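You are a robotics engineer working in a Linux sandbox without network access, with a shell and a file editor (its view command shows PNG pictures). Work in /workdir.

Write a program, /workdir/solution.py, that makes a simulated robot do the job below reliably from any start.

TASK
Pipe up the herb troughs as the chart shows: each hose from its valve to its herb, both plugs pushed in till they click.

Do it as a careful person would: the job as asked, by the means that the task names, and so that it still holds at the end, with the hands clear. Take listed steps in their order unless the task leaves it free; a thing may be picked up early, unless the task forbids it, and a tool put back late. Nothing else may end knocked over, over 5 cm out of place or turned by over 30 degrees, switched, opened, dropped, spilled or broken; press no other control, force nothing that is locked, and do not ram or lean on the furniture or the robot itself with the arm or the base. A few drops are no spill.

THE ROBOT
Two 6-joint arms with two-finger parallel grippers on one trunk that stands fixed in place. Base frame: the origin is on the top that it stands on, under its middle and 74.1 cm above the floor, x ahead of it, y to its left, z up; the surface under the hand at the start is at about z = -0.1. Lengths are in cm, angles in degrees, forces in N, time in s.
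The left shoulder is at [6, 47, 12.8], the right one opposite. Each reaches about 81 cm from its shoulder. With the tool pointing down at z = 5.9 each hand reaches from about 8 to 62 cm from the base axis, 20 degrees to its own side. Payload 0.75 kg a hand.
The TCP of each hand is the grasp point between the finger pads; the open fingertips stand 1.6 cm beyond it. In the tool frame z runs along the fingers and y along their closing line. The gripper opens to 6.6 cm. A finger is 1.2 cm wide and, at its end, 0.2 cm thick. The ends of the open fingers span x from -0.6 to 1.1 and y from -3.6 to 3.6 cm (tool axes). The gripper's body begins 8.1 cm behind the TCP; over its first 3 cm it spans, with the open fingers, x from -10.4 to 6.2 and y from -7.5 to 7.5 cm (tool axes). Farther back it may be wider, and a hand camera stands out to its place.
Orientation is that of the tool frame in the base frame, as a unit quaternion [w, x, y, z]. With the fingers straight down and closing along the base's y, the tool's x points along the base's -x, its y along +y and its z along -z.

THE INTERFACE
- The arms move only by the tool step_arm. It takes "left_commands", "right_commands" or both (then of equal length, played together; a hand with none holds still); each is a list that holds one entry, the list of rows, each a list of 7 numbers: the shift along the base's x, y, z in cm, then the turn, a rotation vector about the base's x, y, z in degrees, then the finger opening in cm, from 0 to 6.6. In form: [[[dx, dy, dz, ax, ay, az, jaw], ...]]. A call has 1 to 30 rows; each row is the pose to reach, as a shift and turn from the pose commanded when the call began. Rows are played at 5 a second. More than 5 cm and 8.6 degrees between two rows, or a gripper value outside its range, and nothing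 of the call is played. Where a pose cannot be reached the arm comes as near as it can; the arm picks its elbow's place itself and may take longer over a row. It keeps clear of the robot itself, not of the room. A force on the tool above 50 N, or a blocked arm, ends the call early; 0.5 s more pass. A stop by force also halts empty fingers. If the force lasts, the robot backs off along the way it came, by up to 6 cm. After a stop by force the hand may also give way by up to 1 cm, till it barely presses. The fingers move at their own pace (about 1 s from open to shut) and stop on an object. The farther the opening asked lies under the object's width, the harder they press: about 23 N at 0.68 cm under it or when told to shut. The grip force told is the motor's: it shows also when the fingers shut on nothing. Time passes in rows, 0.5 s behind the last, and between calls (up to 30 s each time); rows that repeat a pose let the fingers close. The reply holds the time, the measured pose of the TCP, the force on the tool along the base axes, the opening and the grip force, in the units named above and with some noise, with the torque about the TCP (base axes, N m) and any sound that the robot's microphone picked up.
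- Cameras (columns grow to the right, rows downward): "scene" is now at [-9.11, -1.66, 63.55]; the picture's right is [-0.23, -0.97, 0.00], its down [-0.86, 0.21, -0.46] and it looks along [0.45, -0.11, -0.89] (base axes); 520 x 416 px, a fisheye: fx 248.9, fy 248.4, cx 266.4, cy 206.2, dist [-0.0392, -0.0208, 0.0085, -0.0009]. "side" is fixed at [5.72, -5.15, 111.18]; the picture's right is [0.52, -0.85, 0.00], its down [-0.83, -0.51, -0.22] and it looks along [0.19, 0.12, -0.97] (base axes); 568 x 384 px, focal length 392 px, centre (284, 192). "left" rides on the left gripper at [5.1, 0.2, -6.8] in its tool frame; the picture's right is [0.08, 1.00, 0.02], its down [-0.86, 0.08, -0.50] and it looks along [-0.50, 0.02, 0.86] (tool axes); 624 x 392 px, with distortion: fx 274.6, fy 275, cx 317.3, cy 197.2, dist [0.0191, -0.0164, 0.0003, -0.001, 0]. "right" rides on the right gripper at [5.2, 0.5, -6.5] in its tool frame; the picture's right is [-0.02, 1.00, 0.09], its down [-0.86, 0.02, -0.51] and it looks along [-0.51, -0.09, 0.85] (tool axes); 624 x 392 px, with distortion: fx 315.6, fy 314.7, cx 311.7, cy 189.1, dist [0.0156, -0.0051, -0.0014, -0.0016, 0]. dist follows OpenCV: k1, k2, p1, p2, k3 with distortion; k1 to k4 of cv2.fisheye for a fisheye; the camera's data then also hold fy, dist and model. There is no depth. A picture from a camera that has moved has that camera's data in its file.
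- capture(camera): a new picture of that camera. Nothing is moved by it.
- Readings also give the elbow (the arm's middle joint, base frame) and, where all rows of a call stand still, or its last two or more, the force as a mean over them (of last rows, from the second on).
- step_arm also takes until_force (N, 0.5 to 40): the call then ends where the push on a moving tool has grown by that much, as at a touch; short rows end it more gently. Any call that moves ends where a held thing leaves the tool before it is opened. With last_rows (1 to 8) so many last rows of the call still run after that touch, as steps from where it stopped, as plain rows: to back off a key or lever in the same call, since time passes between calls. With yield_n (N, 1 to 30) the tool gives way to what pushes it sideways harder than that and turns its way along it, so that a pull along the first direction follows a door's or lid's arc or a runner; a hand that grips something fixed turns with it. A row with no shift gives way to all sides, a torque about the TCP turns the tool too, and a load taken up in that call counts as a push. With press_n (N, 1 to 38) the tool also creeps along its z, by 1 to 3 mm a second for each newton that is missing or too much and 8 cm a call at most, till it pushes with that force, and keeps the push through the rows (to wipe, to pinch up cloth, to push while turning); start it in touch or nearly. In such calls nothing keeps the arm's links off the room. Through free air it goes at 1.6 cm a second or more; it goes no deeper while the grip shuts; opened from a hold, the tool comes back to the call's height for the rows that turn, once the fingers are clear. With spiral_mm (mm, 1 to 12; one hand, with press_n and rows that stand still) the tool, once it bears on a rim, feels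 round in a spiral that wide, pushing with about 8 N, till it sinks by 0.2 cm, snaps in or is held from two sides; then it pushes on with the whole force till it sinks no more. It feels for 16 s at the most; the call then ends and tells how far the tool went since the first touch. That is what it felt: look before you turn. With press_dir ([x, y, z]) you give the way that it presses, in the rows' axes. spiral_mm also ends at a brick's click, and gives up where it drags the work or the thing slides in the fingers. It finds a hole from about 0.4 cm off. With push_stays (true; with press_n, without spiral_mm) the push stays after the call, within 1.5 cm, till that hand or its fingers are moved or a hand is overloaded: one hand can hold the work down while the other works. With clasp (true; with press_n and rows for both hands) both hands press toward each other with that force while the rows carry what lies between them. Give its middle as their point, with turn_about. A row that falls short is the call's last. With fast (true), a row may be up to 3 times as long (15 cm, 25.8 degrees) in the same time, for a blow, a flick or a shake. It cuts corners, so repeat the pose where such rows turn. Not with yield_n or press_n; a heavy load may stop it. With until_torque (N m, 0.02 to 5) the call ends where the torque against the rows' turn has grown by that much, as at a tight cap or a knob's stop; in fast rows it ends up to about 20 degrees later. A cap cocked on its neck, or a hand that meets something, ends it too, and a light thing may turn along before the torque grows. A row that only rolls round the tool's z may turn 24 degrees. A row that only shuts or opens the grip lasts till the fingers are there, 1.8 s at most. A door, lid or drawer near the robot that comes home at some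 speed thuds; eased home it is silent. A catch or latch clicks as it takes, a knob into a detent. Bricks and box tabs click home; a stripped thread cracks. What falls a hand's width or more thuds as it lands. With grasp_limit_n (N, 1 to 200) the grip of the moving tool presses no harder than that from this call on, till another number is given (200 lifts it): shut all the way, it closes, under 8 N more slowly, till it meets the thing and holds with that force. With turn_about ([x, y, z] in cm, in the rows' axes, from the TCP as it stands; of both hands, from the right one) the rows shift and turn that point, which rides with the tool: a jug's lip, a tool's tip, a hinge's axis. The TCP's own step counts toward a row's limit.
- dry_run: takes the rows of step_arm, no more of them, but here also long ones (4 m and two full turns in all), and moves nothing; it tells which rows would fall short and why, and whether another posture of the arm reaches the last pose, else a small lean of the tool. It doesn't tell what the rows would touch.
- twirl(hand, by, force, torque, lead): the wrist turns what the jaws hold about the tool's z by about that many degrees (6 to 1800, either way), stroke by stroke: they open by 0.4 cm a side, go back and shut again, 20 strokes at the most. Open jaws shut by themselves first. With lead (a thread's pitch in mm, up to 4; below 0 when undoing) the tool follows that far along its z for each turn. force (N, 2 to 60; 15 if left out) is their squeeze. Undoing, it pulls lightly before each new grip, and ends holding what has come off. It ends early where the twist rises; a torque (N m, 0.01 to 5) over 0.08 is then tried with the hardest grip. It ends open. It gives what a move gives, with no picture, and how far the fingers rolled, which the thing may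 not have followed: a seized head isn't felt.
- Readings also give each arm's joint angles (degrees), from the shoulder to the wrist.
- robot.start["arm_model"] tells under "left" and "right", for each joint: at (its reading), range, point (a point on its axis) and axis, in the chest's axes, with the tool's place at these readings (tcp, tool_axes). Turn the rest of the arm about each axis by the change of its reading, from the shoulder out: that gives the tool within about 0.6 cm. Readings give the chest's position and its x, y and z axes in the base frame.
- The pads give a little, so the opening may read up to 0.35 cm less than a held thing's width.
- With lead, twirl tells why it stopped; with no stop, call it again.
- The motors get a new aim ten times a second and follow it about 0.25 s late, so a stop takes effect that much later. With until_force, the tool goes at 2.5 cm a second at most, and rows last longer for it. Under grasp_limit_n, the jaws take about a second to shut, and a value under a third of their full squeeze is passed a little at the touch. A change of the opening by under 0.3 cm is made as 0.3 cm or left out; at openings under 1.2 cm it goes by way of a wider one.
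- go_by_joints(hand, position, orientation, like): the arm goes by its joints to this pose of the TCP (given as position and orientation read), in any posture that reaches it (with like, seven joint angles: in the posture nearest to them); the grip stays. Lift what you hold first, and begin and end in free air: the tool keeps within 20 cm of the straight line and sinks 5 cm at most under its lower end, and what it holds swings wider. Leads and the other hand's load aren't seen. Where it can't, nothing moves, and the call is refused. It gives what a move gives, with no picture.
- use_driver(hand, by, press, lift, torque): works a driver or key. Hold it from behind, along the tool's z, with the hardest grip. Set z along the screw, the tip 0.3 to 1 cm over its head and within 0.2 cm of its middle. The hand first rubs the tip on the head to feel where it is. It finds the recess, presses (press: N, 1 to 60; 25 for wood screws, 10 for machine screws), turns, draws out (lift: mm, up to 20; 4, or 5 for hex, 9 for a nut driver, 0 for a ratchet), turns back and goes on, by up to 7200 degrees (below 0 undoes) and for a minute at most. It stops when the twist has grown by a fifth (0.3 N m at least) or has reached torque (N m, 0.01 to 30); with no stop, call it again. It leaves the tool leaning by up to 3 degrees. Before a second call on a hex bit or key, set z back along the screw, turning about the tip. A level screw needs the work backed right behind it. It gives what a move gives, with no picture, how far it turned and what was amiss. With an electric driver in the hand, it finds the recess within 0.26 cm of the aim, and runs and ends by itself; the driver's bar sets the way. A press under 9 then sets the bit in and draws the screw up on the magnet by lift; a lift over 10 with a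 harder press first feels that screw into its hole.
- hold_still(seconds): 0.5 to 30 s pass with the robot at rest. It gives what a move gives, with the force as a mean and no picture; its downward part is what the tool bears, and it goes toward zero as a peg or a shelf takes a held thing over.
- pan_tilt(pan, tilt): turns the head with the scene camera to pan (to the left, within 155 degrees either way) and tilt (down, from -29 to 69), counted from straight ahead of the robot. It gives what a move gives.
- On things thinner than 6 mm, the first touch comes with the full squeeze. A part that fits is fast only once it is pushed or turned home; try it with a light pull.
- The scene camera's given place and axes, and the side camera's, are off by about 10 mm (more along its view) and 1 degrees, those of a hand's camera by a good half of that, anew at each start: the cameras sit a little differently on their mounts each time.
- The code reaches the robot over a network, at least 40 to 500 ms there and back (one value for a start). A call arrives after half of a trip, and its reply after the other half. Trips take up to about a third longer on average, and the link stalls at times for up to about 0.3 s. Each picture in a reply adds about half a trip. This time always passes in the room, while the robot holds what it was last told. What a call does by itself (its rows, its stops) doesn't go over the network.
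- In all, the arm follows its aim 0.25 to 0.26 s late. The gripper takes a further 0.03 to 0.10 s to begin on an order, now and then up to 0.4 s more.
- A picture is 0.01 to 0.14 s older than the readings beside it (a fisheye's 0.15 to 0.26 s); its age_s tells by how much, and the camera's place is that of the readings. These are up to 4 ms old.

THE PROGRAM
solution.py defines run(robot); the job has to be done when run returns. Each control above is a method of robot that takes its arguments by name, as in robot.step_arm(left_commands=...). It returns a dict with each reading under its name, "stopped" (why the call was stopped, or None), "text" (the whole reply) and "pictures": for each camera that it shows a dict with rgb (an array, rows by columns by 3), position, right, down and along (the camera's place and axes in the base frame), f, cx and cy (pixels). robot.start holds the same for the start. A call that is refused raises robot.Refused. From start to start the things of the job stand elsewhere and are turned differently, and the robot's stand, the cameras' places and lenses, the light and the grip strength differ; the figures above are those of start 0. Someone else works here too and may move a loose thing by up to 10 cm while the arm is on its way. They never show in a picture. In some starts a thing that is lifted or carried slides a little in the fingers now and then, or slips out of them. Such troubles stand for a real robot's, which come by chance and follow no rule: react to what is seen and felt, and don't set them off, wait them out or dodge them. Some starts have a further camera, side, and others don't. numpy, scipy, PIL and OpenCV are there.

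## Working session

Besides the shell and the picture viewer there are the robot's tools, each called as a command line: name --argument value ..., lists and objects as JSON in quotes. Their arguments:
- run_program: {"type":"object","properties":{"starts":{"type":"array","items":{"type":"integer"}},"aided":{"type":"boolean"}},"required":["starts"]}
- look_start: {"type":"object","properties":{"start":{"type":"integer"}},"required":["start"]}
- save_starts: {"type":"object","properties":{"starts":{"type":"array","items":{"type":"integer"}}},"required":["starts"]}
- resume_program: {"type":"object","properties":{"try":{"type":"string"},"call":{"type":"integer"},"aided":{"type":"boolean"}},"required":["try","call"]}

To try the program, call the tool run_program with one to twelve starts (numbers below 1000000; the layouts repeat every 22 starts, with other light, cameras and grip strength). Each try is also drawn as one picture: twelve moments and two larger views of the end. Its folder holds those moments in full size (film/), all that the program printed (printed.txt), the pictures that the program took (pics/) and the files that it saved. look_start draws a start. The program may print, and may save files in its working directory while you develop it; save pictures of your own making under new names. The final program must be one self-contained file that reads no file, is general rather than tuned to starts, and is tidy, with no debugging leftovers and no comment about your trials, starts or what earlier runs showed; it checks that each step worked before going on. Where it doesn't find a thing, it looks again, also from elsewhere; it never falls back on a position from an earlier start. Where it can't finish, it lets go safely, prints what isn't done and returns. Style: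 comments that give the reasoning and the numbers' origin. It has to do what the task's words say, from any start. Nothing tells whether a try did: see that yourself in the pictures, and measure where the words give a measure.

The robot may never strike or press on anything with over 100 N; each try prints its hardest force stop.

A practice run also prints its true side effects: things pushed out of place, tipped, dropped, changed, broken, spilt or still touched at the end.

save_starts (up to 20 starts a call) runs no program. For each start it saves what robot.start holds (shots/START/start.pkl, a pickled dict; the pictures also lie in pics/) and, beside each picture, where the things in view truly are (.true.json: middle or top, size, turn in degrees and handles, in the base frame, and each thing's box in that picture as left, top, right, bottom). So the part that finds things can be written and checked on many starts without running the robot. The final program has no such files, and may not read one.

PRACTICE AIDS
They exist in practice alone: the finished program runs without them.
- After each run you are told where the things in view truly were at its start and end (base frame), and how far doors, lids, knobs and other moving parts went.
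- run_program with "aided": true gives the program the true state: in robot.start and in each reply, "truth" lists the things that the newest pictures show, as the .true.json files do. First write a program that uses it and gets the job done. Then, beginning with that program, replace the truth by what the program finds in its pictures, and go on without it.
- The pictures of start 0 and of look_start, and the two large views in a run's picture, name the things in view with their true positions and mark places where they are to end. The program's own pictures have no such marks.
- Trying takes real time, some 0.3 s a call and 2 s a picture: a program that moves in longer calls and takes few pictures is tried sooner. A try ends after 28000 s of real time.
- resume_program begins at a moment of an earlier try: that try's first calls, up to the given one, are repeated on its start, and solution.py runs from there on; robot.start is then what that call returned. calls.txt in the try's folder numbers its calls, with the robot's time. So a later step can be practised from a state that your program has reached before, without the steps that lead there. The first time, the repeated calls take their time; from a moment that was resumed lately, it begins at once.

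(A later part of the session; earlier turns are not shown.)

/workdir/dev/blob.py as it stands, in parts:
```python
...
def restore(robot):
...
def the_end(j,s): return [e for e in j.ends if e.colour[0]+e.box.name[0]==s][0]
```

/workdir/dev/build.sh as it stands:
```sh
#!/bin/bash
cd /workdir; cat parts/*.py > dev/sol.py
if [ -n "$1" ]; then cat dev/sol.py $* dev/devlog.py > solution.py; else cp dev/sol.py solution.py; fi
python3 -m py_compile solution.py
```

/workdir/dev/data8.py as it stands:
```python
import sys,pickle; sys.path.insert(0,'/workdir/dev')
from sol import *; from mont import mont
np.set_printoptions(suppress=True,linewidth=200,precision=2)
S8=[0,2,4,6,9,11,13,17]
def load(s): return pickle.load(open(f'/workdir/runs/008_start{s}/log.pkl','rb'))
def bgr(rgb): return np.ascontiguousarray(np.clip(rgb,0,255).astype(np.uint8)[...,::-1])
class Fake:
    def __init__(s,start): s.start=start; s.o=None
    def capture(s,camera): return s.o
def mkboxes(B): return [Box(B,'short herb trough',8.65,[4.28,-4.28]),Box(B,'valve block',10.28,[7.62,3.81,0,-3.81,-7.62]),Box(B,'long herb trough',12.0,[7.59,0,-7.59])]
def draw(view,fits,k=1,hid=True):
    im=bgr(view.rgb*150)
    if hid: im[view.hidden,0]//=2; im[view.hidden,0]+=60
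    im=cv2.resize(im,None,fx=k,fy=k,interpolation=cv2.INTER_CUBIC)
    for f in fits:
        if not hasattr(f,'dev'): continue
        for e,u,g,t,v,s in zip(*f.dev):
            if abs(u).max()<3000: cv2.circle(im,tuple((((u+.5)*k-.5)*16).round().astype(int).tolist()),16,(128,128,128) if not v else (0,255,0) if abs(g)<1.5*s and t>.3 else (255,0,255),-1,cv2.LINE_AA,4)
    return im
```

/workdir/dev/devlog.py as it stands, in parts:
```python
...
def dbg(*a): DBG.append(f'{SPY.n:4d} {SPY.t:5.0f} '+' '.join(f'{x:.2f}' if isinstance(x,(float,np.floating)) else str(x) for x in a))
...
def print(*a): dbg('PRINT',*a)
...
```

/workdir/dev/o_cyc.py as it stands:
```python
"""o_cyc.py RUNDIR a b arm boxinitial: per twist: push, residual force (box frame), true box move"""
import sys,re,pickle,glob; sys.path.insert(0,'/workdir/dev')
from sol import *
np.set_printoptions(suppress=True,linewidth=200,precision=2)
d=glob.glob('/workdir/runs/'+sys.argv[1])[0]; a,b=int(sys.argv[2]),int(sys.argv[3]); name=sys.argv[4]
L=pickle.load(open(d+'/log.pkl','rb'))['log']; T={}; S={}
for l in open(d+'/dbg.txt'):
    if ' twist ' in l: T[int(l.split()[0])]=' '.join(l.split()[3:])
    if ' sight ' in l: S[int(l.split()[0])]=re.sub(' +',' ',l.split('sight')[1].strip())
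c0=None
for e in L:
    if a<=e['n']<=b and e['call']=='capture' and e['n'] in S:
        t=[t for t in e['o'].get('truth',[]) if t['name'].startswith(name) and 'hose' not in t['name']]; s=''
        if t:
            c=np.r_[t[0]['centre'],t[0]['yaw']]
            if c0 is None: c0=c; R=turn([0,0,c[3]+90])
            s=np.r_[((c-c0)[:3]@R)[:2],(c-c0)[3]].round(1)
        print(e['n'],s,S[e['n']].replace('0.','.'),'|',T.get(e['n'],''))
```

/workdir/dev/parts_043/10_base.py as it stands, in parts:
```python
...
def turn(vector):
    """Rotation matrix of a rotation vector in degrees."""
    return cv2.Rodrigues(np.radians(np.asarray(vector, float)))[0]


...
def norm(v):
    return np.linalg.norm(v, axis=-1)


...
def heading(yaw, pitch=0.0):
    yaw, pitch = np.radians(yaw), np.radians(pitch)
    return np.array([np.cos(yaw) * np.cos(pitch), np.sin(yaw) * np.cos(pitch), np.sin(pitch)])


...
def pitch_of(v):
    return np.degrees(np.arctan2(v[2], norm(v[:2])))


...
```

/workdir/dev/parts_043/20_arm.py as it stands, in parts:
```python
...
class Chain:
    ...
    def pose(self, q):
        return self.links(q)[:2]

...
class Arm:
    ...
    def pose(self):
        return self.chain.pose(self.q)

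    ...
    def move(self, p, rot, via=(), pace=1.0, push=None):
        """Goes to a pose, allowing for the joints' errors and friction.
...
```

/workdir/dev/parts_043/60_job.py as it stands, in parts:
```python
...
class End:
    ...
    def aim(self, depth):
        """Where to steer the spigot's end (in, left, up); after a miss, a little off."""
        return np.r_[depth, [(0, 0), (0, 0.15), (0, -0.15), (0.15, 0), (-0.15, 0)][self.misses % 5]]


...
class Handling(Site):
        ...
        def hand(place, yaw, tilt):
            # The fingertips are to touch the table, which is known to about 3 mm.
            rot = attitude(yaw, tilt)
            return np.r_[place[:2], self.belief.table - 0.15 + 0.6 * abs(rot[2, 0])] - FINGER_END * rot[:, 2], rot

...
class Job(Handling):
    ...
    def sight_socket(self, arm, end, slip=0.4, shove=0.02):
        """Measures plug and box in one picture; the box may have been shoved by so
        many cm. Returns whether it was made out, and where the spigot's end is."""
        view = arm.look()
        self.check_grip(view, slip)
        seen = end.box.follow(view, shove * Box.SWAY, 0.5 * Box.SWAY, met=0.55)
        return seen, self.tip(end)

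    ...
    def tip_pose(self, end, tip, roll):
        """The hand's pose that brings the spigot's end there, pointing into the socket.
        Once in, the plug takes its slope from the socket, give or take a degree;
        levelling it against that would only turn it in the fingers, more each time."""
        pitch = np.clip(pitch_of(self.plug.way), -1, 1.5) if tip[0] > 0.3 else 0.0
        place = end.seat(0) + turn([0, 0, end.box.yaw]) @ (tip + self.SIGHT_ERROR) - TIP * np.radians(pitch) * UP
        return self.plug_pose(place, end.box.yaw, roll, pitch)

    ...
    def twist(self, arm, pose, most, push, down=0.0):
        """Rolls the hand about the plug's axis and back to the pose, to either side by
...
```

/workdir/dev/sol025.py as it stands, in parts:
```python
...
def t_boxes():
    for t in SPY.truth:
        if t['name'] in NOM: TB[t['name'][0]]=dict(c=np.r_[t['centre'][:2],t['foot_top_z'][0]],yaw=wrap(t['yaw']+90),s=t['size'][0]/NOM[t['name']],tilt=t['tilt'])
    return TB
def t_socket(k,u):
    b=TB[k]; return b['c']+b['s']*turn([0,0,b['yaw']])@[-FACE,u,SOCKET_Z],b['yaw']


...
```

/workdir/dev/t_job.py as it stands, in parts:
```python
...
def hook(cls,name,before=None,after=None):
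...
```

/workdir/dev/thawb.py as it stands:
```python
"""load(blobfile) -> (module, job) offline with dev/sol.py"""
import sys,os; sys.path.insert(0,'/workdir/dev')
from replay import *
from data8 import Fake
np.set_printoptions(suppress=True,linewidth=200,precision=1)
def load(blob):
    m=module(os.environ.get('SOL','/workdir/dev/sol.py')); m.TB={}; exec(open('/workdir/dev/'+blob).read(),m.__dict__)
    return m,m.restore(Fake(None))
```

```bash
cd /workdir; python3 dev/o_cyc.py 043_start71 156 350 l | cut -c1-150; echo; python3 dev/o_cyc.py 043_start71 717 785 l | cut -c1-150
```

```text
162 [0. 0. 0.] [-4.12 -.11 2.86] true [-4.18 -.08 2.8 ] yaw 0 pitch 1 | 
164 [0. 0. 0.] [-3.54 .04 .01] true [-3.63 .09 -.1 ] yaw 0 pitch 1 | 
166 [0. 0. 0.] [-2.23 -.19 .06] true [-2.34 -.17 -.04] yaw -1 pitch 0 | 
168 [0. 0. 0.] [-1.26 -.09 .05] true [-1.35 -.08 -.04] yaw 0 pitch 0 | 
170 [0. 0. 0.] [-.75 .06 -.01] true [-.79 .1 -.08] yaw 0 pitch -1 | 
172 [0. 0. 0.] [-.05 .04 -.03] true [-.16 .06 -.08] yaw 0 pitch -1 | 8 d0.0 2.00
175 [0. 0. 0.] [.16 .01 .04] true [ .06 -. -.04] yaw 0 pitch 0 | -22 d0.0 2.00
178 [0. 0. 0.] [ .22 .02 -.01] true [ .13 .07 -.04] yaw 0 pitch 0 | 22 d0.0 2.00
181 [0. 0. 0.] [.41 .02 .01] true [ .34 .01 -.04] yaw 0 pitch 0 | -22 d0.0 2.00
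184 [0.1 0.1 0. ] [.5 .02 .01] true [ .42 -.05 -.04] yaw 0 pitch 0 | 22 d0.0 2.00
187 [0.1 0.1 0. ] [.58 .02 .01] true [ .49 -.12 -.04] yaw 0 pitch 0 | -22 d0.0 2.00
190 [0.1 0.  1. ] [.56 .02 .01] true [ .42 .03 -.04] yaw -1 pitch 0 | 22 d0.0 2.50
193 [0.1 0.  1. ] [.61 .02 .01] true [ .5 -. -.04] yaw 0 pitch 0 | -22 d1.5 2.50
196 [0.3 0.  1. ] [ .62 .02 -.01] true [ .43 -.07 -.04] yaw 0 pitch 0 | 22 d1.5 3.00
199 [0.3 0.  1. ] [ .66 .03 -.01] true [ .57 -.07 -.04] yaw 0 pitch 0 | -22 d1.5 3.00
202 [0.3 0.  2. ] [ .63 .02 -. ] true [ .51 -.07 -.04] yaw -1 pitch 0 | 22 d3.0 3.00
205 [0.3 0.  2. ] [ .65 .02 -.01] true [ .58 -.1 -.04] yaw 0 pitch 0 | -22 d3.0 3.50
208 [ 0.4 -0.1  2. ] [ .64 .02 -.01] true [ .58 .05 -.04] yaw 0 pitch 0 | 22 d3.0 4.00
211 [0.4 0.  3. ] [ .68 .02 -.01] true [ .52 -.09 -.04] yaw -1 pitch 0 | -22 d3.0 4.30
214 [ 0.5 -0.   3. ] [.69 .03 . ] true [ .59 -.02 . ] yaw -1 pitch 1 | 22 d4.5 4.30
217 [ 0.5 -0.   3. ] [.8 .04 . ] true [ .73 .02 -.1 ] yaw 0 pitch 1 | -22 d4.5 4.30
220 [ 0.5 -0.   3. ] [.95 .04 . ] true [ .87 .02 -.1 ] yaw 0 pitch 1 | 
248 [ 0.5 -0.   3. ] [-4.1 .12 2.88] true [-4.08 .14 2.8 ] yaw 0 pitch 1 | 
250 [ 0.5 -0.   3. ] [-3.5 -.13 -.02] true [-3.44 -.07 -.1 ] yaw 0 pitch 1 | 
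252 [ 0.5 -0.   3. ] [-2.23 -.04 -.05] true [-2.17 -.07 -.1 ] yaw 0 pitch 1 | 
254 [ 0.5 -0.   3. ] [-1.32 -. .05] true [-1.25 -. . ] yaw 0 pitch 1 | 
256 [ 0.5 -0.   3. ] [-.68 -.12 .05] true [-.61 -.07 . ] yaw 0 pitch 1 | 
258 [ 0.5 -0.   3. ] [-.04 -.09 . ] true [-.05 -.07 -.1 ] yaw 0 pitch 1 | 8 d0.0 2.00
261 [ 0.5 -0.   3. ] [ .16 -. .03] true [ .16 -. -.02] yaw 0 pitch 3 | -22 d0.0 2.00
263 [ 0.5 -0.   3. ] [.33 . .02] true [ .38 .07 -.1 ] yaw 0 pitch 1 | 22 d0.0 2.00
265 [ 0.5 -0.   3. ] [.42 .01 .02] true [ .45 -. -.1 ] yaw 0 pitch 1 | -22 d0.0 2.00
267 [ 0.5 -0.   3. ] [.43 . .02] true [ .45 -. -.1 ] yaw 0 pitch 1 | 22 d0.0 2.50
269 [ 0.5 -0.   3. ] [.47 .01 .02] true [.59 . . ] yaw 0 pitch 1 | -22 d0.0 2.50
271 [ 0.6 -0.   3. ] [ .47 -. .01] true [ .45 . -.1 ] yaw 0 pitch 1 | 22 d0.0 3.00
273 [ 0.6 -0.   3. ] [ .51 -. .02] true [ .59 . -.1 ] yaw 0 pitch 1 | -22 d0.0 3.00
275 [ 0.8 -0.   4. ] [ .47 -. .02] true [ .52 . -.1 ] yaw -1 pitch 1 | 22 d1.5 3.00
277 [ 0.9 -0.1  4. ] [ .49 -. .01] true [ .52 .04 -.1 ] yaw 0 pitch 1 | -22 d1.5 3.50
279 [ 0.9 -0.1  4. ] [.49 . .01] true [ .52 .04 -.06] yaw 0 pitch 2 | 22 d1.5 4.00
281 [ 1.  -0.1  4. ] [.52 . .01] true [ .52 .04 -.06] yaw 0 pitch 2 | -22 d1.5 4.30
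283 [ 1.1 -0.2  4. ] [.48 . .01] true [ .59 -.03 -.06] yaw 0 pitch 2 | 22 d3.0 4.30
285 [ 1.1 -0.2  4. ] [ .5 -. .01] true [ .58 -.03 -.08] yaw 0 pitch 4 | -22 d3.0 4.60
288 [ 1.1 -0.2  4. ] [.49 .01 .02] true [ .58 .01 -.04] yaw 1 pitch 5 | 22 d3.0 4.90
291 [ 1.2 -0.1  4. ] [ .51 -.02 .03] true [ .51 -.06 -.04] yaw 1 pitch 5 | -22 d3.0 5.20
294 [ 1.3 -0.2  5. ] [.54 . .03] true [ .51 .15 -.04] yaw 0 pitch 5 | 22 d3.0 5.50
297 [ 1.4 -0.1  5. ] [ .54 -.02 .04] true [ .65 .01 -.04] yaw 0 pitch 5 | -22 d4.5 5.50
300 [ 1.4 -0.2  5. ] [ .6 .02 -.02] true [.57 .08 . ] yaw 0 pitch 6 | 22 d4.5 5.50
303 [ 1.6 -0.2  5. ] [ .61 .02 -.04] true [.5 .05 . ] yaw 1 pitch 6 | -22 d4.5 5.80
306 [ 2.  -0.2  4. ] [ .49 .13 -.12] true [ .43 .05 -.06] yaw 2 pitch 7 | 22 d4.9 5.80
308 [ 2.6 -0.2  4. ] [ .25 .13 -.25] true [ .06 .09 -.08] yaw 1 pitch 9 | -22 d2.5 4.80
311 [ 3.3 -0.2  3. ] [ .02 .08 -.63] true [-.27 .08 -.5 ] yaw 2 pitch 6 | 
312 [ 3.3 -0.2  3. ] [-. .09 -.61] true [-.27 .08 -.5 ] yaw 2 pitch 6 | 
315 [ 3.3 -0.2  3. ] [-3.55 .04 .37] true [-3.66 -.1 .34] yaw 1 pitch 2 | 
317 [ 3.3 -0.2  3. ] [-2.28 .01 .13] true [-2.38 -.1 .04] yaw 1 pitch 2 | 
319 [ 3.3 -0.2  3. ] [-1.23 -.02 .12] true [-1.32 -.03 .14] yaw 1 pitch 2 | 
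321 [ 3.3 -0.2  3. ] [-.69 -.03 .1 ] true [-.83 -.1 . ] yaw 1 pitch 1 | 
323 [ 3.3 -0.2  3. ] [-.3 .01 .17] true [-.4 .04 .1 ] yaw 1 pitch 1 | 8 d0.0 2.00
326 [ 3.8 -0.3  4. ] [-.21 .32 .23] true [-.26 .27 .24] yaw 0 pitch 2 | -8 d0.0 2.00
329 [ 4.2 -0.4  4. ] [-.16 -.21 .14] true [-.27 -.16 .14] yaw 0 pitch 2 | 22 d0.0 2.00
332 [ 4.7 -0.5  5. ] [-.14 .33 .34] true [-.18 .32 .34] yaw 0 pitch 2 | 
333 [ 4.7 -0.5  5. ] [-.18 .35 .38] true [-.18 .32 .34] yaw 0 pitch 2 | 
336 [ 4.7 -0.5  5. ] [-3.49 -.09 -.1 ] true [-3.45 -.13 -.2 ] yaw 0 pitch 1 | 
338 [ 4.7 -0.5  5. ] [-2.32 -.02 -.17] true [-2.32 -.03 -.2 ] yaw 0 pitch 1 | 
340 [ 4.7 -0.5  5. ] [-1.29 . -.14] true [-1.26 . -.2 ] yaw 0 pitch 1 | 
342 [ 4.7 -0.5  5. ] [-.7 . -.19] true [-.69 -.02 -.2 ] yaw 0 pitch 1 | 
344 [ 4.7 -0.5  5. ] [-.48 .02 -.12] true [-.48 .05 -.14] yaw 0 pitch 0 | 8 d0.0 2.00
347 [ 4.7 -0.7  7. ] [-.14 -.17 .75] true [-.22 -.18 .74] yaw -1 pitch 2 | 
348 [ 4.7 -0.7  7. ] [-.15 -.16 .75] true [-.22 -.18 .74] yaw -1 pitch 2 | 

723 [0. 0. 0.] [-4.34 .19 2.94] true [-4.53 .07 2.86] yaw 2 pitch 0 | 
725 [0. 0. 0.] [-3.49 .03 .01] true [-3.63 .03 -.04] yaw 1 pitch 0 | 
727 [0. 0. 0.] [-2.29 -.05 -.05] true [-2.38 -.16 -.14] yaw 1 pitch 0 | 
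729 [0. 0. 0.] [-1.32 -.11 -.02] true [-1.35 -.13 -.14] yaw 1 pitch 0 | 
731 [0. 0. 0.] [-.71 -.1 -.04] true [-.82 -.17 -.14] yaw 1 pitch 0 | 
733 [0. 0. 0.] [-.06 .01 -.07] true [-.15 .04 -.18] yaw 1 pitch -1 | 8 d0.0 2.00
736 [0. 0. 0.] [ .19 .01 -.01] true [ .17 -. -.08] yaw 1 pitch -1 | -22 d0.3 2.00
738 [0. 0. 0.] [.4 .01 .01] true [ .3 .04 -.04] yaw 1 pitch 0 | 22 d0.3 2.00
740 [0. 0. 0.] [ .49 . -.01] true [ .39 -.05 -.04] yaw 0 pitch 0 | -22 d0.4 2.00
742 [ 0.1 -0.   0. ] [ .54 -. .01] true [ .44 .04 -.04] yaw 0 pitch 0 | 22 d0.4 2.00
744 [ 0.1 -0.   0. ] [.56 .01 . ] true [ .44 .04 -.04] yaw 0 pitch 0 | -22 d0.4 2.50
746 [ 0.1 -0.   0. ] [ .58 -. -.02] true [ .53 .04 -.08] yaw 1 pitch -1 | 22 d0.5 3.00
748 [ 0.2 -0.  -1. ] [ .57 .03 -.01] true [ .35 .06 -.04] yaw 1 pitch 0 | -22 d0.5 3.50
750 [ 0.2 -0.  -1. ] [ .6 .01 -.01] true [ .57 .06 -.08] yaw 1 pitch -1 | 22 d1.5 3.50
752 [ 0.3 -0.  -2. ] [ .58 .02 -.01] true [ .39 .08 -.04] yaw 1 pitch 0 | -22 d1.5 4.00
754 [ 0.4  0.  -2. ] [ .6 . -.01] true [ .48 .04 -.04] yaw 1 pitch 0 | 22 d3.0 4.00
756 [ 0.4  0.  -2. ] [ .61 . -.02] true [ .57 -.04 -.04] yaw 0 pitch 0 | -22 d3.0 4.30
758 [ 0.4 -0.  -3. ] [ .61 .01 -.02] true [ .52 .07 -.04] yaw 1 pitch 0 | 22 d3.0 4.60
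760 [ 0.4 -0.  -3. ] [ .64 -. -.02] true [ .61 .03 -.04] yaw 1 pitch 0 | -22 d4.5 4.60
762 [ 0.6  0.  -3. ] [ .58 . -.01] true [ .42 .07 -.08] yaw 0 pitch 4 | 22 d4.5 4.90
765 [ 0.6  0.  -3. ] [.58 .01 .01] true [ .51 .07 -.04] yaw 1 pitch 5 | -22 d4.5 5.20
768 [ 0.6  0.  -4. ] [.56 .01 .02] true [ .51 .01 -.08] yaw 1 pitch 4 | 22 d5.6 5.20
771 [ 0.7 -0.  -4. ] [.5 .01 .01] true [ .4 .05 -.02] yaw 1 pitch 8 | -22 d5.0 5.50
774 [ 0.7 -0.  -4. ] [.51 .02 . ] true [.45 .14 .04] yaw 1 pitch 7 | 22 d5.1 4.50
777 [ 0.7 -0.  -4. ] [ .5 . -.06] true [.53 .1 .02] yaw 1 pitch 9 | -22 d5.0 4.80
780 [ 1.1 -0.  -6. ] [ .01 -.28 -.57] true [-.13 -.22 -.38] yaw 3 pitch 9 | 
781 [ 1.1 -0.  -6. ] [-.01 -.29 -.49] true [-.13 -.22 -.38] yaw 3 pitch 9 | 
784 [ 1.1 -0.  -6. ] [-3.54 -.03 .2 ] true [-3.59 .04 .14] yaw 0 pitch 2 | 
```

```bash
cd /workdir; cat > dev/ins2.py <<'E'
"""ins2.py RUNNO..: one token per insertion: end:cycles/maxpush/maxdown/boxmove(cm at socket)"""
import sys,re,pickle,glob; sys.path.insert(0,'/workdir/dev')
import numpy as np
for d in [d for r in sys.argv[1:] for d in sorted(glob.glob(f'/workdir/runs/{r}_start*'))]:
    L=pickle.load(open(d+'/log.pkl','rb'))['log']; B={}
    for e in L:
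        for t in e.get('o',{}).get('truth',[]) if e['call']=='capture' else []:
            if t['name'] in('long herb trough','short herb trough','valve block'): B.setdefault(t['name'][0],[]).append((e['n'],np.r_[t['centre'][:2],t['yaw']]))
    out={}; cur=None
    for l in open(d+'/dbg.txt'):
        w=l.split()
        if len(w)<3: continue
        if w[2]=='CONNECT': name=w[4][0]+w[8][0]; rs='reseat' in l
        if w[2]=='work_in' and w[3]=='roll': cur=[int(w[0]),0,0,0]
        if w[2]=='twist' and cur and float(w[-1])>0: cur[1]+=1; cur[2]=max(cur[2],float(w[-1])); cur[3]=max(cur[3],float(w[4][1:]) if w[4][0]=='d' else 0)
        if w[2]=='work_in' and w[3]=='->' and cur[1]:
            b=[c for n,c in B.get(name[1],[]) if cur[0]-12<=n<=int(w[0])]; mv=max([np.linalg.norm((c-b[0])/[1,1,8]) for c in b] or [-1])
            out.setdefault(name[1],[]).append(f"{name[0]}{cur[1]}/{cur[2]:.0f}"+(f"d{cur[3]:.0f}" if cur[3]>1.4 else '')+(f"[{mv:.1f}]" if mv>.19 else '')+('' if w[4]=='True' else '!'))
    n=int(d.split('start')[1]); print(d[14:17],n,f'L{n%22}',' | '.join(k+': '+' '.join(out.get(k,[])) for k in 'lsv'))
E
python3 dev/ins2.py 037 040 043
```

```text
037 112 L2 l: o5/2 w9/3 y5/2 | s: b4/2 r5/2 | v: o4/2 b8/3 w6/2 y6/2 r7/2
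037 23 L1 l: y6/2 o5/2 w5/2 | s: r6/2 b7/2 | v: o6/2 w10/2 b10/2 r9/2 y11/2
037 36 L14 l: y10/2 w8/2 o6/2 | s: b6/2 r8/2 | v: b8/2 r7/2 y9/2 w11/2 o15/4
037 37 L15 l: o6/2 w6/2 y8/2 | s: b9/2 r11/3 | v: b11/2[0.3] o4/2 w4/2 y5/2 r11/2
037 38 L16 l: o4/2 w6/2 y8/2 | s: b12/2 r7/2 | v: o9/2 y9/2 w9/2 b11/2 r9/2
037 39 L17 l: o14/4 w14/5 y9/4 | s: b7/2[0.5] | v: o11/4[0.5]! o2/2[0.3]! o7/2[0.7]! o6/2[0.7]! o5/2[0.7]! o9/2[1.3]! w6/2[0.7]! w4/2[0.7]! w5/2[0.8]! b6/2[0.9]! b7/2[0.9]! b3/2[0.9]! y5/2[1.0]! y11/2[0.2]
037 42 L20 l: y11/2 o7/2 w9/2 | s: b6/2 r5/2 | v: y10/2 b6/2 o8/2 r9/2 w7/2
037 44 L0 l: w5/2 y10/2 o6/2 | s: b6/2 r4/2 | v: b6/2 w13/3 o10/2 r3/2! r2/2! r1/2! r1/2! r2/2! r6/2 y8/2
037 48 L4 l: o8/2 y8/2 w6/2 | s: b10/2 r7/2 | v: o6/2 y8/2 w7/2 b8/2 r7/2
037 50 L6 l: y21/3[2.2]! y18/2[2.0]! y18/2[1.7] w16/2[0.7] o11/2[0.3] | s: r7/2 b6/2 | v: y10/2 w8/2 r7/2 b8/2 o6/2
037 55 L11 l: y6/2 w6/2 o6/2 | s: b6/2 r3/2[0.9]! r1/2[0.5]! r11/2[2.2]! r5/2[1.3]! r12/2[1.8]! r12/2[0.5] | v: w6/2 b4/2 o10/2 y5/2
037 62 L18 l: y7/2 o8/2 w6/2 | s: r7/2 b5/2 | v: r8/2 y10/2 o9/2 w10/2 b1/2! b11/6! b10/2
040 39 L17 l: o14/4 y15/5 w12/4 | s: b5/2 r6/2 | v: o5/2 r1/2[2.5]! r1/2! r1/2!
040 47 L3 l: o8/2 w8/2 y6/2 | s: r7/2 b5/2 | v: o4/2 w5/2 y6/2 b5/2 r9/2[0.3]
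040 49 L5 l: o17/4[0.3] w9/3 y11/4[0.8]! y2/2[0.5]! | s:  | v: o5/2 w5/2
040 50 L6 l: y13/3 w12/2 o9/2 | s: r6/2 b6/2 | v: y10/2 w10/2 r7/2 b8/2 o10/2
040 51 L7 l: y6/2 w4/2 o6/2 | s: b4/2 r5/2 | v: y6/2 b4/2 r7/2 w5/2 o3/2
040 52 L8 l: w7/2 o7/2 y10/2 | s: b9/2 r8/2 | v: w9/2 o5/2 y8/2 b7/2 r10/2
040 53 L9 l: y8/2 o6/2 w7/2! w4/2 | s: r6/2 b9/3 | v: y8/2 r8/2[0.3] o6/2 w6/2 b5/2
040 55 L11 l: y9/2 w5/2 o8/2 | s: b4/2 r5/2 | v: w6/2 o9/2 b5/2 r4/2 y6/2
040 57 L13 l: y13/4 o21/4[0.6] w7/2 | s: r10/3[0.5] b8/2[0.7] | v: r7/2 y11/2 b11/4 o16/4[0.4] w12/3[0.2]
040 61 L17 l: o9/2 w9/2 y11/4 | s: b7/2 r8/2 | v: o6/2 r7/2 y8/2 b8/2 w6/2
040 63 L19 l:  | s: b11/2 r33/7[2.8]! | v: b6/2
040 66 L0 l: w7/2 y9/2 o7/2 | s: b10/2 r6/2 | v: b7/2 w11/2 o10/2 r10/2 y9/2
043 45 L1 l: y6/2 w6/2 o8/2 | s: b8/2 r4/2 | v: w6/2 o6/2 b4/2 r7/2 y7/2
043 54 L10 l: y7/2 o8/2 w12/3 | s: b8/2 r5/2 | v: b6/2 y8/2 o7/2 r7/2 w8/2
043 56 L12 l: o13/4 w3/2 y15/3 | s: b14/3 r9/2 | v: o6/2 w8/2 y6/2 b12/2 r13/3
043 58 L14 l: y8/2 w6/2 o11/3d2 | s: b8/2 r6/2[0.2] | v: b10/2 r7/2 y10/3 w7/2 o8/2
043 59 L15 l: y7/2 o5/2 w10/4 | s: b12/3 | v: b12/5 y12/5 r9/2 o7/2 w3/2
043 60 L16 l: o5/2 y6/2 w6/2 | s: b6/2 r11/3 | v: o8/2d2 y10/3 b9/2 r12/3 w8/2
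043 64 L20 l: y9/2 o12/2 w12/2d2 | s: b9/2 r8/2 | v: y14/3 b6/2 o13/3 w10/2 r13/4
043 65 L21 l: y9/2 w4/2 o11/2 | s: r4/2 b9/2 | v: y15/3 o5/2 w4/2 r9/2 b4/2
043 71 L5 l: o16/4d4[0.6] w22/6d5[2.8]! w3/2[1.4]! w1/2[0.4]! w24/6d6[2.8]! w2/2[0.6]! w1/2! y20/6d6[1.3]! y1/2[0.4]! y1/2[0.4]! y11/4[2.7] w24/6d6[2.6]! w1/2! w1/2! | s: b9/3 r16/5 | v: o16/5 w13/5[0.2] y11/4 b19/7[0.2]
043 83 L17 l: o6/2 y8/2 w7/2 | s: b7/2 r7/2 | v: o10/2 r8/2 y5/2 b6/2
043 84 L18 l: y7/2 o9/2 w7/2 | s: r10/2 b6/2 | v: r6/2 y4/2 o10/2 b8/2 w10/2
043 85 L19 l: o7/2 y9/2 w10/2 | s: b14/3 r14/2d3[0.6] | v: b5/2 y7/2 r6/2
```

```bash
cd /workdir; ls runs | grep -v "^0[0-1]\|^02[0-3]\|^03[3-7]\|^040\|^043" | tr '\n' ' '; cat dev/t_x.py; cat dev/x.sh dev/xo.sh; for d in runs/030*; do echo $d; grep -v "fit\|moveerr" $d/dbg.txt | cut -c1-140 | head -70; done
```

```text
024_start22 025_start22 025_start28 025_start39 026_x39 027_x39 028_x39 029_x39 030_x39 031_x39 032_x39 038_x39 039_x55 041_x63 042_x63 def tbox(e):
    t_boxes(); so,yaw=t_socket(e.box.name[0],e.y); return np.r_[so[:2],yaw]
def test(robot):
    j=restore(robot); e=the_end(j,'rs'); arm=j.plug.arm; roll=0
    j.sight_socket(arm,e); b0=tbox(e); R=turn([0,0,e.box.yaw]); hand=arm.pose()[0]
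    plan=[(2,0)]*2+[(2,1.5)]*3+[(3,3)]*3+[(4,4.5)]*5+[(5,6)]*6
    for step,(push,down) in enumerate(plan):
        seen,tip=j.sight_socket(arm,e,slip=1,shove=0.04+0.5*norm(arm.pose()[0]-hand)); hand=arm.pose()[0]
        tp,td=t_near('red',j.plug.place)
        dbg('X tip',tip,'box',(tbox(e)-b0)@R,'tilt %.1f pitch %.1f/%.0f'%(j.plug.tilt,pitch_of(j.plug.way),pitch_of(td)),'next',push,down)
        if arm.heard_click: break
        inside=tip[0]>.1
        j.twist(arm,j.tip_pose(e,tip+[.05,0,0] if inside else e.aim(.1),roll),(22 if inside or step>1 else 8)*(-1)**step,push,down)
#!/bin/bash
/workdir/dev/build.sh dev/aid.py dev/t_job.py dev/blob.py ${1:-dev/t_x.py}
#!/bin/bash
# shows the newest (resumed) run's output and renames its folder
d=$(ls -d /workdir/runs/* | tail -1); grep -h -v -E "${1:- fit | sight |moveerr}" $d/dbg.txt | cut -c1-220; [[ $d == *start* ]] && mv $d ${d/_start/_x}; true
runs/030_x39
   2    88     sight [-3.63  0.61  0.36]  true [-3.64  0.6   0.26] yaw 1 pitch -1
   4    90     sight [-2.32  0.63 -0.06]  true [-2.33  0.62 -0.14] yaw 0 pitch -1
   6    92     sight [-1.22  0.59  0.05]  true [-1.23  0.58 -0.04] yaw 0 pitch -1
   8    93     sight [-0.61  0.5   0.03]  true [-0.64  0.46 -0.04] yaw 0 pitch -1
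  10    94     sight [-0.31  0.48  0.05]  true [-0.34  0.45 -0.04] yaw 0 pitch -1
  11    96 X free [-6.4 -5.   1.5]
  15   100     sight [-0.18  0.61 -0.03]  true [-0.13  0.54 -0.14] yaw 0 pitch -1
  15   100 X 8 p [0.01 0.01 0.  ] F [-19.5  -9.6   1.9] tip [-0.18  0.61 -0.03] box 0.02
  18   103     sight [-0.11  0.62  0.02]  true [-0.14  0.56 -0.04] yaw 1 pitch -1
  18   103 X 14 p [0.13 0.11 0.07] F [-26.6 -11.1  -0.7] tip [-0.11  0.62  0.02] box 0.07
  21   106     sight [-0.14  0.64  0.24]  true [-0.25  0.58  0.16] yaw 2 pitch -1
  21   106 X 16 p [0.38 0.34 0.31] F [-24.9  -7.9  -2.1] tip [-0.14  0.64  0.24] box 0.34
  24   109     sight [-0.11  0.58  1.44]  true [-0.08  0.54  1.33] yaw 5 pitch 1
  24   109 X 18 p [2.01 0.53 1.46] F [-8.7 -5.6  1.1] tip [-0.11  0.58  1.44] box 1.96
  26   112     sight [-3.45  0.29 -0.14]  true [-3.47  0.17 -0.24] yaw 0 pitch -1
  28   113     sight [-2.2   0.8   0.18]  true [-2.2   0.73  0.1 ] yaw 0 pitch 0
  30   115     sight [-1.32  0.7   0.02]  true [-1.29  0.58 -0.  ] yaw 0 pitch 0
  32   116     sight [-0.71  0.53 -0.06]  true [-0.68  0.41 -0.14] yaw 0 pitch -1
  34   118     sight [-0.31  0.46 -0.07]  true [-0.28  0.33 -0.14] yaw 0 pitch -1
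  35   120 X free [-5.4 -6.6  2.6]
  39   124     sight [-0.17  0.52 -0.1 ]  true [-0.18  0.44 -0.14] yaw 0 pitch -1
  39   124 X 2 p [0.11 0.05 0.02] F [-8.5 -8.1  2. ] tip [-0.17  0.52 -0.1 ] box 0.13
  42   127     sight [-0.15  0.63 -0.  ]  true [-0.19  0.54 -0.04] yaw 0 pitch -1
  42   127 X 4 p [0.43 0.21 0.13] F [-7.6 -5.1  1.9] tip [-0.15  0.63 -0.  ] box 0.43
  45   130     sight [-0.14  0.59  0.36]  true [-0.19  0.54  0.3 ] yaw 0 pitch 0
  45   130 X 7 p [0.99 0.16 0.49] F [-8.6 -6.7  0.5] tip [-0.14  0.59  0.36] box 0.98
  47   132     sight [-3.63  0.18 -0.37]  true [-3.67  0.15 -0.44] yaw 0 pitch -1
  49   134     sight [-2.24  0.59  0.09]  true [-2.29  0.53 -0.  ] yaw 0 pitch 0
  51   135     sight [-1.27  0.59  0.  ]  true [-1.29  0.58 -0.1 ] yaw 0 pitch 0
  53   137     sight [-0.7   0.59  0.04]  true [-0.79  0.51 -0.  ] yaw 0 pitch 0
  55   138     sight [-0.33  0.48  0.09]  true [-0.38  0.43 -0.04] yaw 0 pitch -1
  56   140 X free [-6.  -6.8  1. ]
  60   144     sight [-0.14  0.72  0.13]  true [-0.09  0.64  0.06] yaw 0 pitch -1
  60   144 X 2 p [0.11 0.13 0.07] F [-8.1 -8.3 -0.7] tip [-0.14  0.72  0.13] box 0.16
  63   147     sight [-0.17  0.83  0.28]  true [-0.12  0.76  0.16] yaw 1 pitch -1
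  63   147 X 4 p [0.39 0.25 0.23] F [-10.   -6.5   1.3] tip [-0.17  0.83  0.28] box 0.44
  66   150     sight [-0.14  0.87  0.64]  true [-0.12  0.76  0.6 ] yaw 1 pitch 0
  66   150 X 7 p [0.98 0.38 0.59] F [-9.8 -7.7  1.3] tip [-0.14  0.87  0.64] box 1.00
  68   152     sight [-3.37  0.44 -0.14]  true [-3.4   0.43 -0.24] yaw 1 pitch -1
  70   154     sight [-2.26  0.54  0.06]  true [-2.3   0.47 -0.04] yaw 0 pitch -1
  72   155     sight [-1.32  0.64  0.04]  true [-1.31  0.54 -0.04] yaw 0 pitch -1
  74   157     sight [-0.65  0.54  0.19]  true [-0.7   0.48  0.13] yaw 0 pitch 1
  76   158     sight [-0.31  0.4   0.02]  true [-0.29  0.31 -0.  ] yaw 0 pitch 0
  77   160 X free [-6.4 -8.2  0.4]
  81   164     sight [-0.19  0.58 -0.  ]  true [-0.2   0.52 -0.14] yaw 0 pitch -1
  81   164 X 2 p [ 0.02  0.01 -0.  ] F [-8.3 -7.9 -0.1] tip [-0.19  0.58 -0.  ] box 0.02
  84   167     sight [-0.2   0.56  0.07]  true [-0.1   0.42 -0.04] yaw 0 pitch -1
  84   167 X 4 p [ 0.09 -0.02  0.11] F [-8.6 -6.9 -1.2] tip [-0.2   0.56  0.07] box 0.10
  87   170     sight [-0.16  0.41  0.31]  true [-0.09  0.42  0.2 ] yaw 0 pitch 0
  87   170 X 7 p [ 0.45 -0.12  0.33] F [-7.4 -6.1 -1.3] tip [-0.16  0.41  0.31] box 0.44
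  90   173     sight [-0.15  0.3   0.78]  true [-0.18  0.22  0.7 ] yaw 0 pitch 0
  90   173 X 10 p [ 1.21 -0.26  0.81] F [-7.8 -7.  -0.8] tip [-0.15  0.3   0.78] box 1.13
  90   173 END cpu 5.93 pics 34
```

```bash
cd /workdir
OMP_NUM_THREADS=1 python3 dev/state.py 043_start71 171; cp dev/blob.py dev/blob_71_171.py
cat > dev/t_x.py <<'E'
def tbox(e):
    t_boxes(); so,yaw=t_socket(e.box.name[0],e.y); return np.r_[so[:2],yaw]
LAST={}
hook(Arm,'read',after=lambda r,a,reply:LAST.update(F=np.array(reply[a.name+'_contact_force'])))
def test(robot):
    j=restore(robot); e=the_end(j,'ol'); arm=j.plug.arm; roll=10
    j.sight_socket(arm,e); b0=tbox(e); R=turn([0,0,e.box.yaw]); hand=[arm.pose()[0]]; ax=heading(e.box.yaw)
    def look(*tag):
        seen,tip=j.sight_socket(arm,e,slip=1,shove=0.04+0.5*norm(arm.pose()[0]-hand[0])); hand[0]=arm.pose()[0]
        dbg('X',*tag,'tip',tip,'box',(tbox(e)-b0)@R,'F',LAST['F']@R,'tilt %.1f pitch %.1f'%(j.plug.tilt,pitch_of(j.plug.way)))
        return tip
    j.twist(arm,j.tip_pose(e,e.aim(.1),roll),8,2,0); tip=look('first')
    for push in (2,4,6,8,0):
        arm.move(*j.tip_pose(e,tip+[.05,0,0],roll),pace=.3,push=push*ax); tip=look('straight',push)
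    # a twist in single steps, with the force at each
    for a in (5,10,15,20,15,10,5,0,-5,-10,-15,-20,-15,-10,-5,0):
        f=arm.move(*j.tip_pose(e,tip+[.05,0,0],roll+a),pace=.5,push=2*ax); dbg('X step',a,'tip',j.tip(e),'F',LAST['F']@R,'res',f@R)
    tip=look('steps')
    for k in range(8):
        j.twist(arm,j.tip_pose(e,tip+[.05,0,0],roll),22*(-1)**k,2+.3*k,0); tip=look('twist',2+.3*k)
        if arm.heard_click: break
E
dev/x.sh
```

```text
ok ('orange', 'right')
```

resume_program --try "043_start71" --call 171 --aided true

```text
start 71: the program ran to its end; ended at 474 s after 55 calls; force stops 0; side effects: drip orange hose b is still touched; picture: runs/044_start71/film.png
truly, at the start (base frame, cm): drip hose with red plugs middle [28.2, 27.2, 0.2]; red hose plug middle [39.4, 34.1, 0.6], turned -67.0 degrees; red hose plug middle [38.4, 28.7, 0.6], turned -48.0 degrees; drip hose with blue plugs middle [23.8, 13.7, 0.2]; blue hose plug middle [34.1, 18.8, 0.6], turned -97.0 degrees; blue hose plug middle [36.6, 11.3, 0.6], turned -76.0 degrees; drip hose with yellow plugs middle [26.0, -6.0, 0.2]; yellow hose plug middle [36.6, 2.1, 0.6], turned -77.0 degrees; yellow hose plug middle [38.6, -10.3, 0.6], turned -85.0 degrees; drip hose with white plugs middle [22.6, -23.9, 0.2]; white hose plug middle [31.8, -15.2, 0.6], turned -73.0 degrees; white hose plug middle [35.7, -25.1, 0.6], turned -74.0 degrees; drip hose with orange plugs middle [31.5, -34.7, 0.2]; orange hose plug middle [42.9, -32.8, 0.6], turned -111.0 degrees; orange hose plug middle [43.4, -40.2, 0.6], turned -95.0 degrees; valve block middle [51.4, 1.7, 4.6], turned -85.0 degrees
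truly, at the end (base frame, cm): drip hose with red plugs middle [28.2, 27.2, 0.2]; red hose plug middle [39.4, 34.1, 0.6], turned -67.0 degrees; red hose plug middle [38.4, 28.7, 0.6], turned -48.0 degrees; drip hose with blue plugs middle [23.8, 13.7, 0.2]; blue hose plug middle [34.1, 18.8, 0.6], turned -97.0 degrees; blue hose plug middle [36.6, 11.3, 0.6], turned -76.0 degrees; drip hose with yellow plugs middle [26.0, -6.0, 0.2]; yellow hose plug middle [36.6, 2.1, 0.6], turned -77.0 degrees; yellow hose plug middle [38.6, -10.3, 0.6], turned -85.0 degrees; drip hose with white plugs middle [22.6, -23.9, 0.2]; white hose plug middle [31.8, -15.2, 0.6], turned -73.0 degrees; white hose plug middle [35.7, -25.1, 0.6], turned -74.0 degrees; drip hose with orange plugs middle [40.9, -23.3, 2.3]; orange hose plug middle [46.2, -6.5, 4.5], turned -83.0 degrees; orange hose plug middle [51.1, -34.6, 4.4], turned -42.0 degrees; long herb trough middle [49.7, -24.7, 6.5], turned -42.0 degrees
```

```bash
cd /workdir; dev/xo.sh
```

```text
   1     0     twist 8 d0.0 2.00
   4   362 X first tip [ 0.19 -0.01  0.04] box [0. 0. 0.] F [-8.6   7.02  1.2 ] tilt 33.6 pitch 0.2
   6   365 X straight 2 tip [ 0.22 -0.01  0.03] box [0. 0. 0.] F [-10.62   6.52   0.2 ] tilt 33.5 pitch -0.1
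   8   367 X straight 4 tip [0.28 0.01 0.02] box [0. 0. 0.] F [-6.41  1.3   3.8 ] tilt 33.5 pitch -0.1
  10   370 X straight 6 tip [0.42 0.01 0.02] box [0.07 0.08 0.  ] F [-13.8    8.19   0.4 ] tilt 33.5 pitch -0.0
  12   372 X straight 8 tip [0.46 0.01 0.02] box [ 0.35 -0.13  1.  ] F [-13.49   8.86  -3.7 ] tilt 33.5 pitch -0.0
  14   374 X straight 0 tip [0.45 0.02 0.01] box [ 0.35 -0.13  1.  ] F [-8.7   9.21  0.5 ] tilt 33.6 pitch -0.4
  15   377 X step 5 tip [0.47 0.01 0.03] F [-12.24   9.23  -0.7 ] res [ 1.27 -0.72 -0.75]
  16   378 X step 10 tip [ 0.48 -0.01  0.04] F [-11.7    9.56   1.2 ] res [-0.02  0.36 -0.08]
  17   380 X step 15 tip [ 0.52 -0.01  0.05] F [-8.4   9.09  0.  ] res [0.5  0.62 0.17]
  18   382 X step 20 tip [ 0.56 -0.05  0.06] F [-8.47  7.17  2.1 ] res [-0.15  0.28  0.07]
  19   384 X step 15 tip [ 0.56 -0.04  0.08] F [ 6.24 -7.62 -0.4 ] res [ 0.56 -0.01 -0.34]
  20   385 X step 10 tip [ 0.55 -0.02  0.11] F [ 6.68 -7.87 -0.9 ] res [ 0.27 -0.23 -0.59]
  21   387 X step 5 tip [0.55 0.03 0.09] F [ 6.13 -7.13 -0.6 ] res [ 0.45 -0.64 -0.6 ]
  22   388 X step 0 tip [0.55 0.05 0.11] F [ 6.12 -6.99 -0.5 ] res [-0.02 -0.49 -0.64]
  23   390 X step -5 tip [0.54 0.05 0.11] F [ 3.86 -6.1  -0.4 ] res [ 0.28 -1.46 -1.06]
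  24   392 X step -10 tip [0.54 0.07 0.13] F [ 3.27 -4.93  0.  ] res [ 1.84 -1.33 -1.36]
  25   393 X step -15 tip [0.59 0.08 0.12] F [ 3.88 -4.53 -0.1 ] res [-0.59 -1.49 -0.57]
  26   395 X step -20 tip [0.58 0.07 0.09] F [ 2.38 -4.43  0.7 ] res [ 0.43 -1.15 -0.5 ]
  27   397 X step -15 tip [0.61 0.05 0.11] F [-8.02  7.7   1.7 ] res [-2.47 -0.28  0.27]
  28   398 X step -10 tip [0.62 0.06 0.12] F [-9.48  8.3   2.1 ] res [-0.48 -0.73 -0.3 ]
  29   400 X step -5 tip [0.64 0.01 0.14] F [-10.47   8.23   0.7 ] res [-2.   -0.25  0.03]
  30   402 X step 0 tip [0.65 0.01 0.17] F [-6.67  6.81 -0.8 ] res [-1.44  0.03 -0.14]
  31   402 X steps tip [0.54 0.02 0.01] box [ 0.35 -0.13  1.  ] F [-6.67  6.81 -0.8 ] tilt 33.5 pitch 1.2
  31   402     twist 22 d0.0 2.00
  34   410 X twist 2.00 tip [0.6  0.02 0.01] box [ 0.56 -0.13  2.  ] F [-9.65  7.79  0.6 ] tilt 33.4 pitch 1.6
  34   410     twist -22 d0.0 2.30
  37   420 X twist 2.30 tip [0.57 0.01 0.01] box [ 0.63 -0.2   2.  ] F [ 6.54 -7.88 -0.4 ] tilt 33.3 pitch 1.6
  37   420     twist 22 d0.0 2.60
  40   429 X twist 2.60 tip [0.61 0.01 0.01] box [ 0.85 -0.33  3.  ] F [-10.69   8.42  -1.2 ] tilt 33.4 pitch 1.3
  40   429     twist -22 d0.0 2.90
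  43   438 X twist 2.90 tip [0.59 0.01 0.  ] box [ 0.91 -0.26  3.  ] F [ 6.88 -7.64 -2.2 ] tilt 33.2 pitch 1.4
  43   438     twist 22 d0.0 3.20
  46   446 X twist 3.20 tip [0.62 0.03 0.01] box [ 1.13 -0.39  4.  ] F [-8.69  7.23 -1.9 ] tilt 33.3 pitch 1.3
  46   446     twist -22 d0.0 3.50
  49   455 X twist 3.50 tip [ 0.58  0.02 -0.  ] box [ 1.41 -0.45  5.  ] F [ 4.73 -7.38 -0.6 ] tilt 33.3 pitch 1.3
  49   455     twist 22 d0.0 3.80
  52   464 X twist 3.80 tip [0.6  0.04 0.01] box [ 1.55 -0.44  5.  ] F [-9.51  7.8  -3.  ] tilt 33.4 pitch 1.5
  52   464     twist -22 d0.0 4.10
  55   473 X twist 4.10 tip [0.58 0.03 0.  ] box [ 1.77 -0.57  6.  ] F [ 6.25 -9.75 -3.  ] tilt 33.4 pitch 1.5
  55   473 END cpu 5.56 pics 16
```

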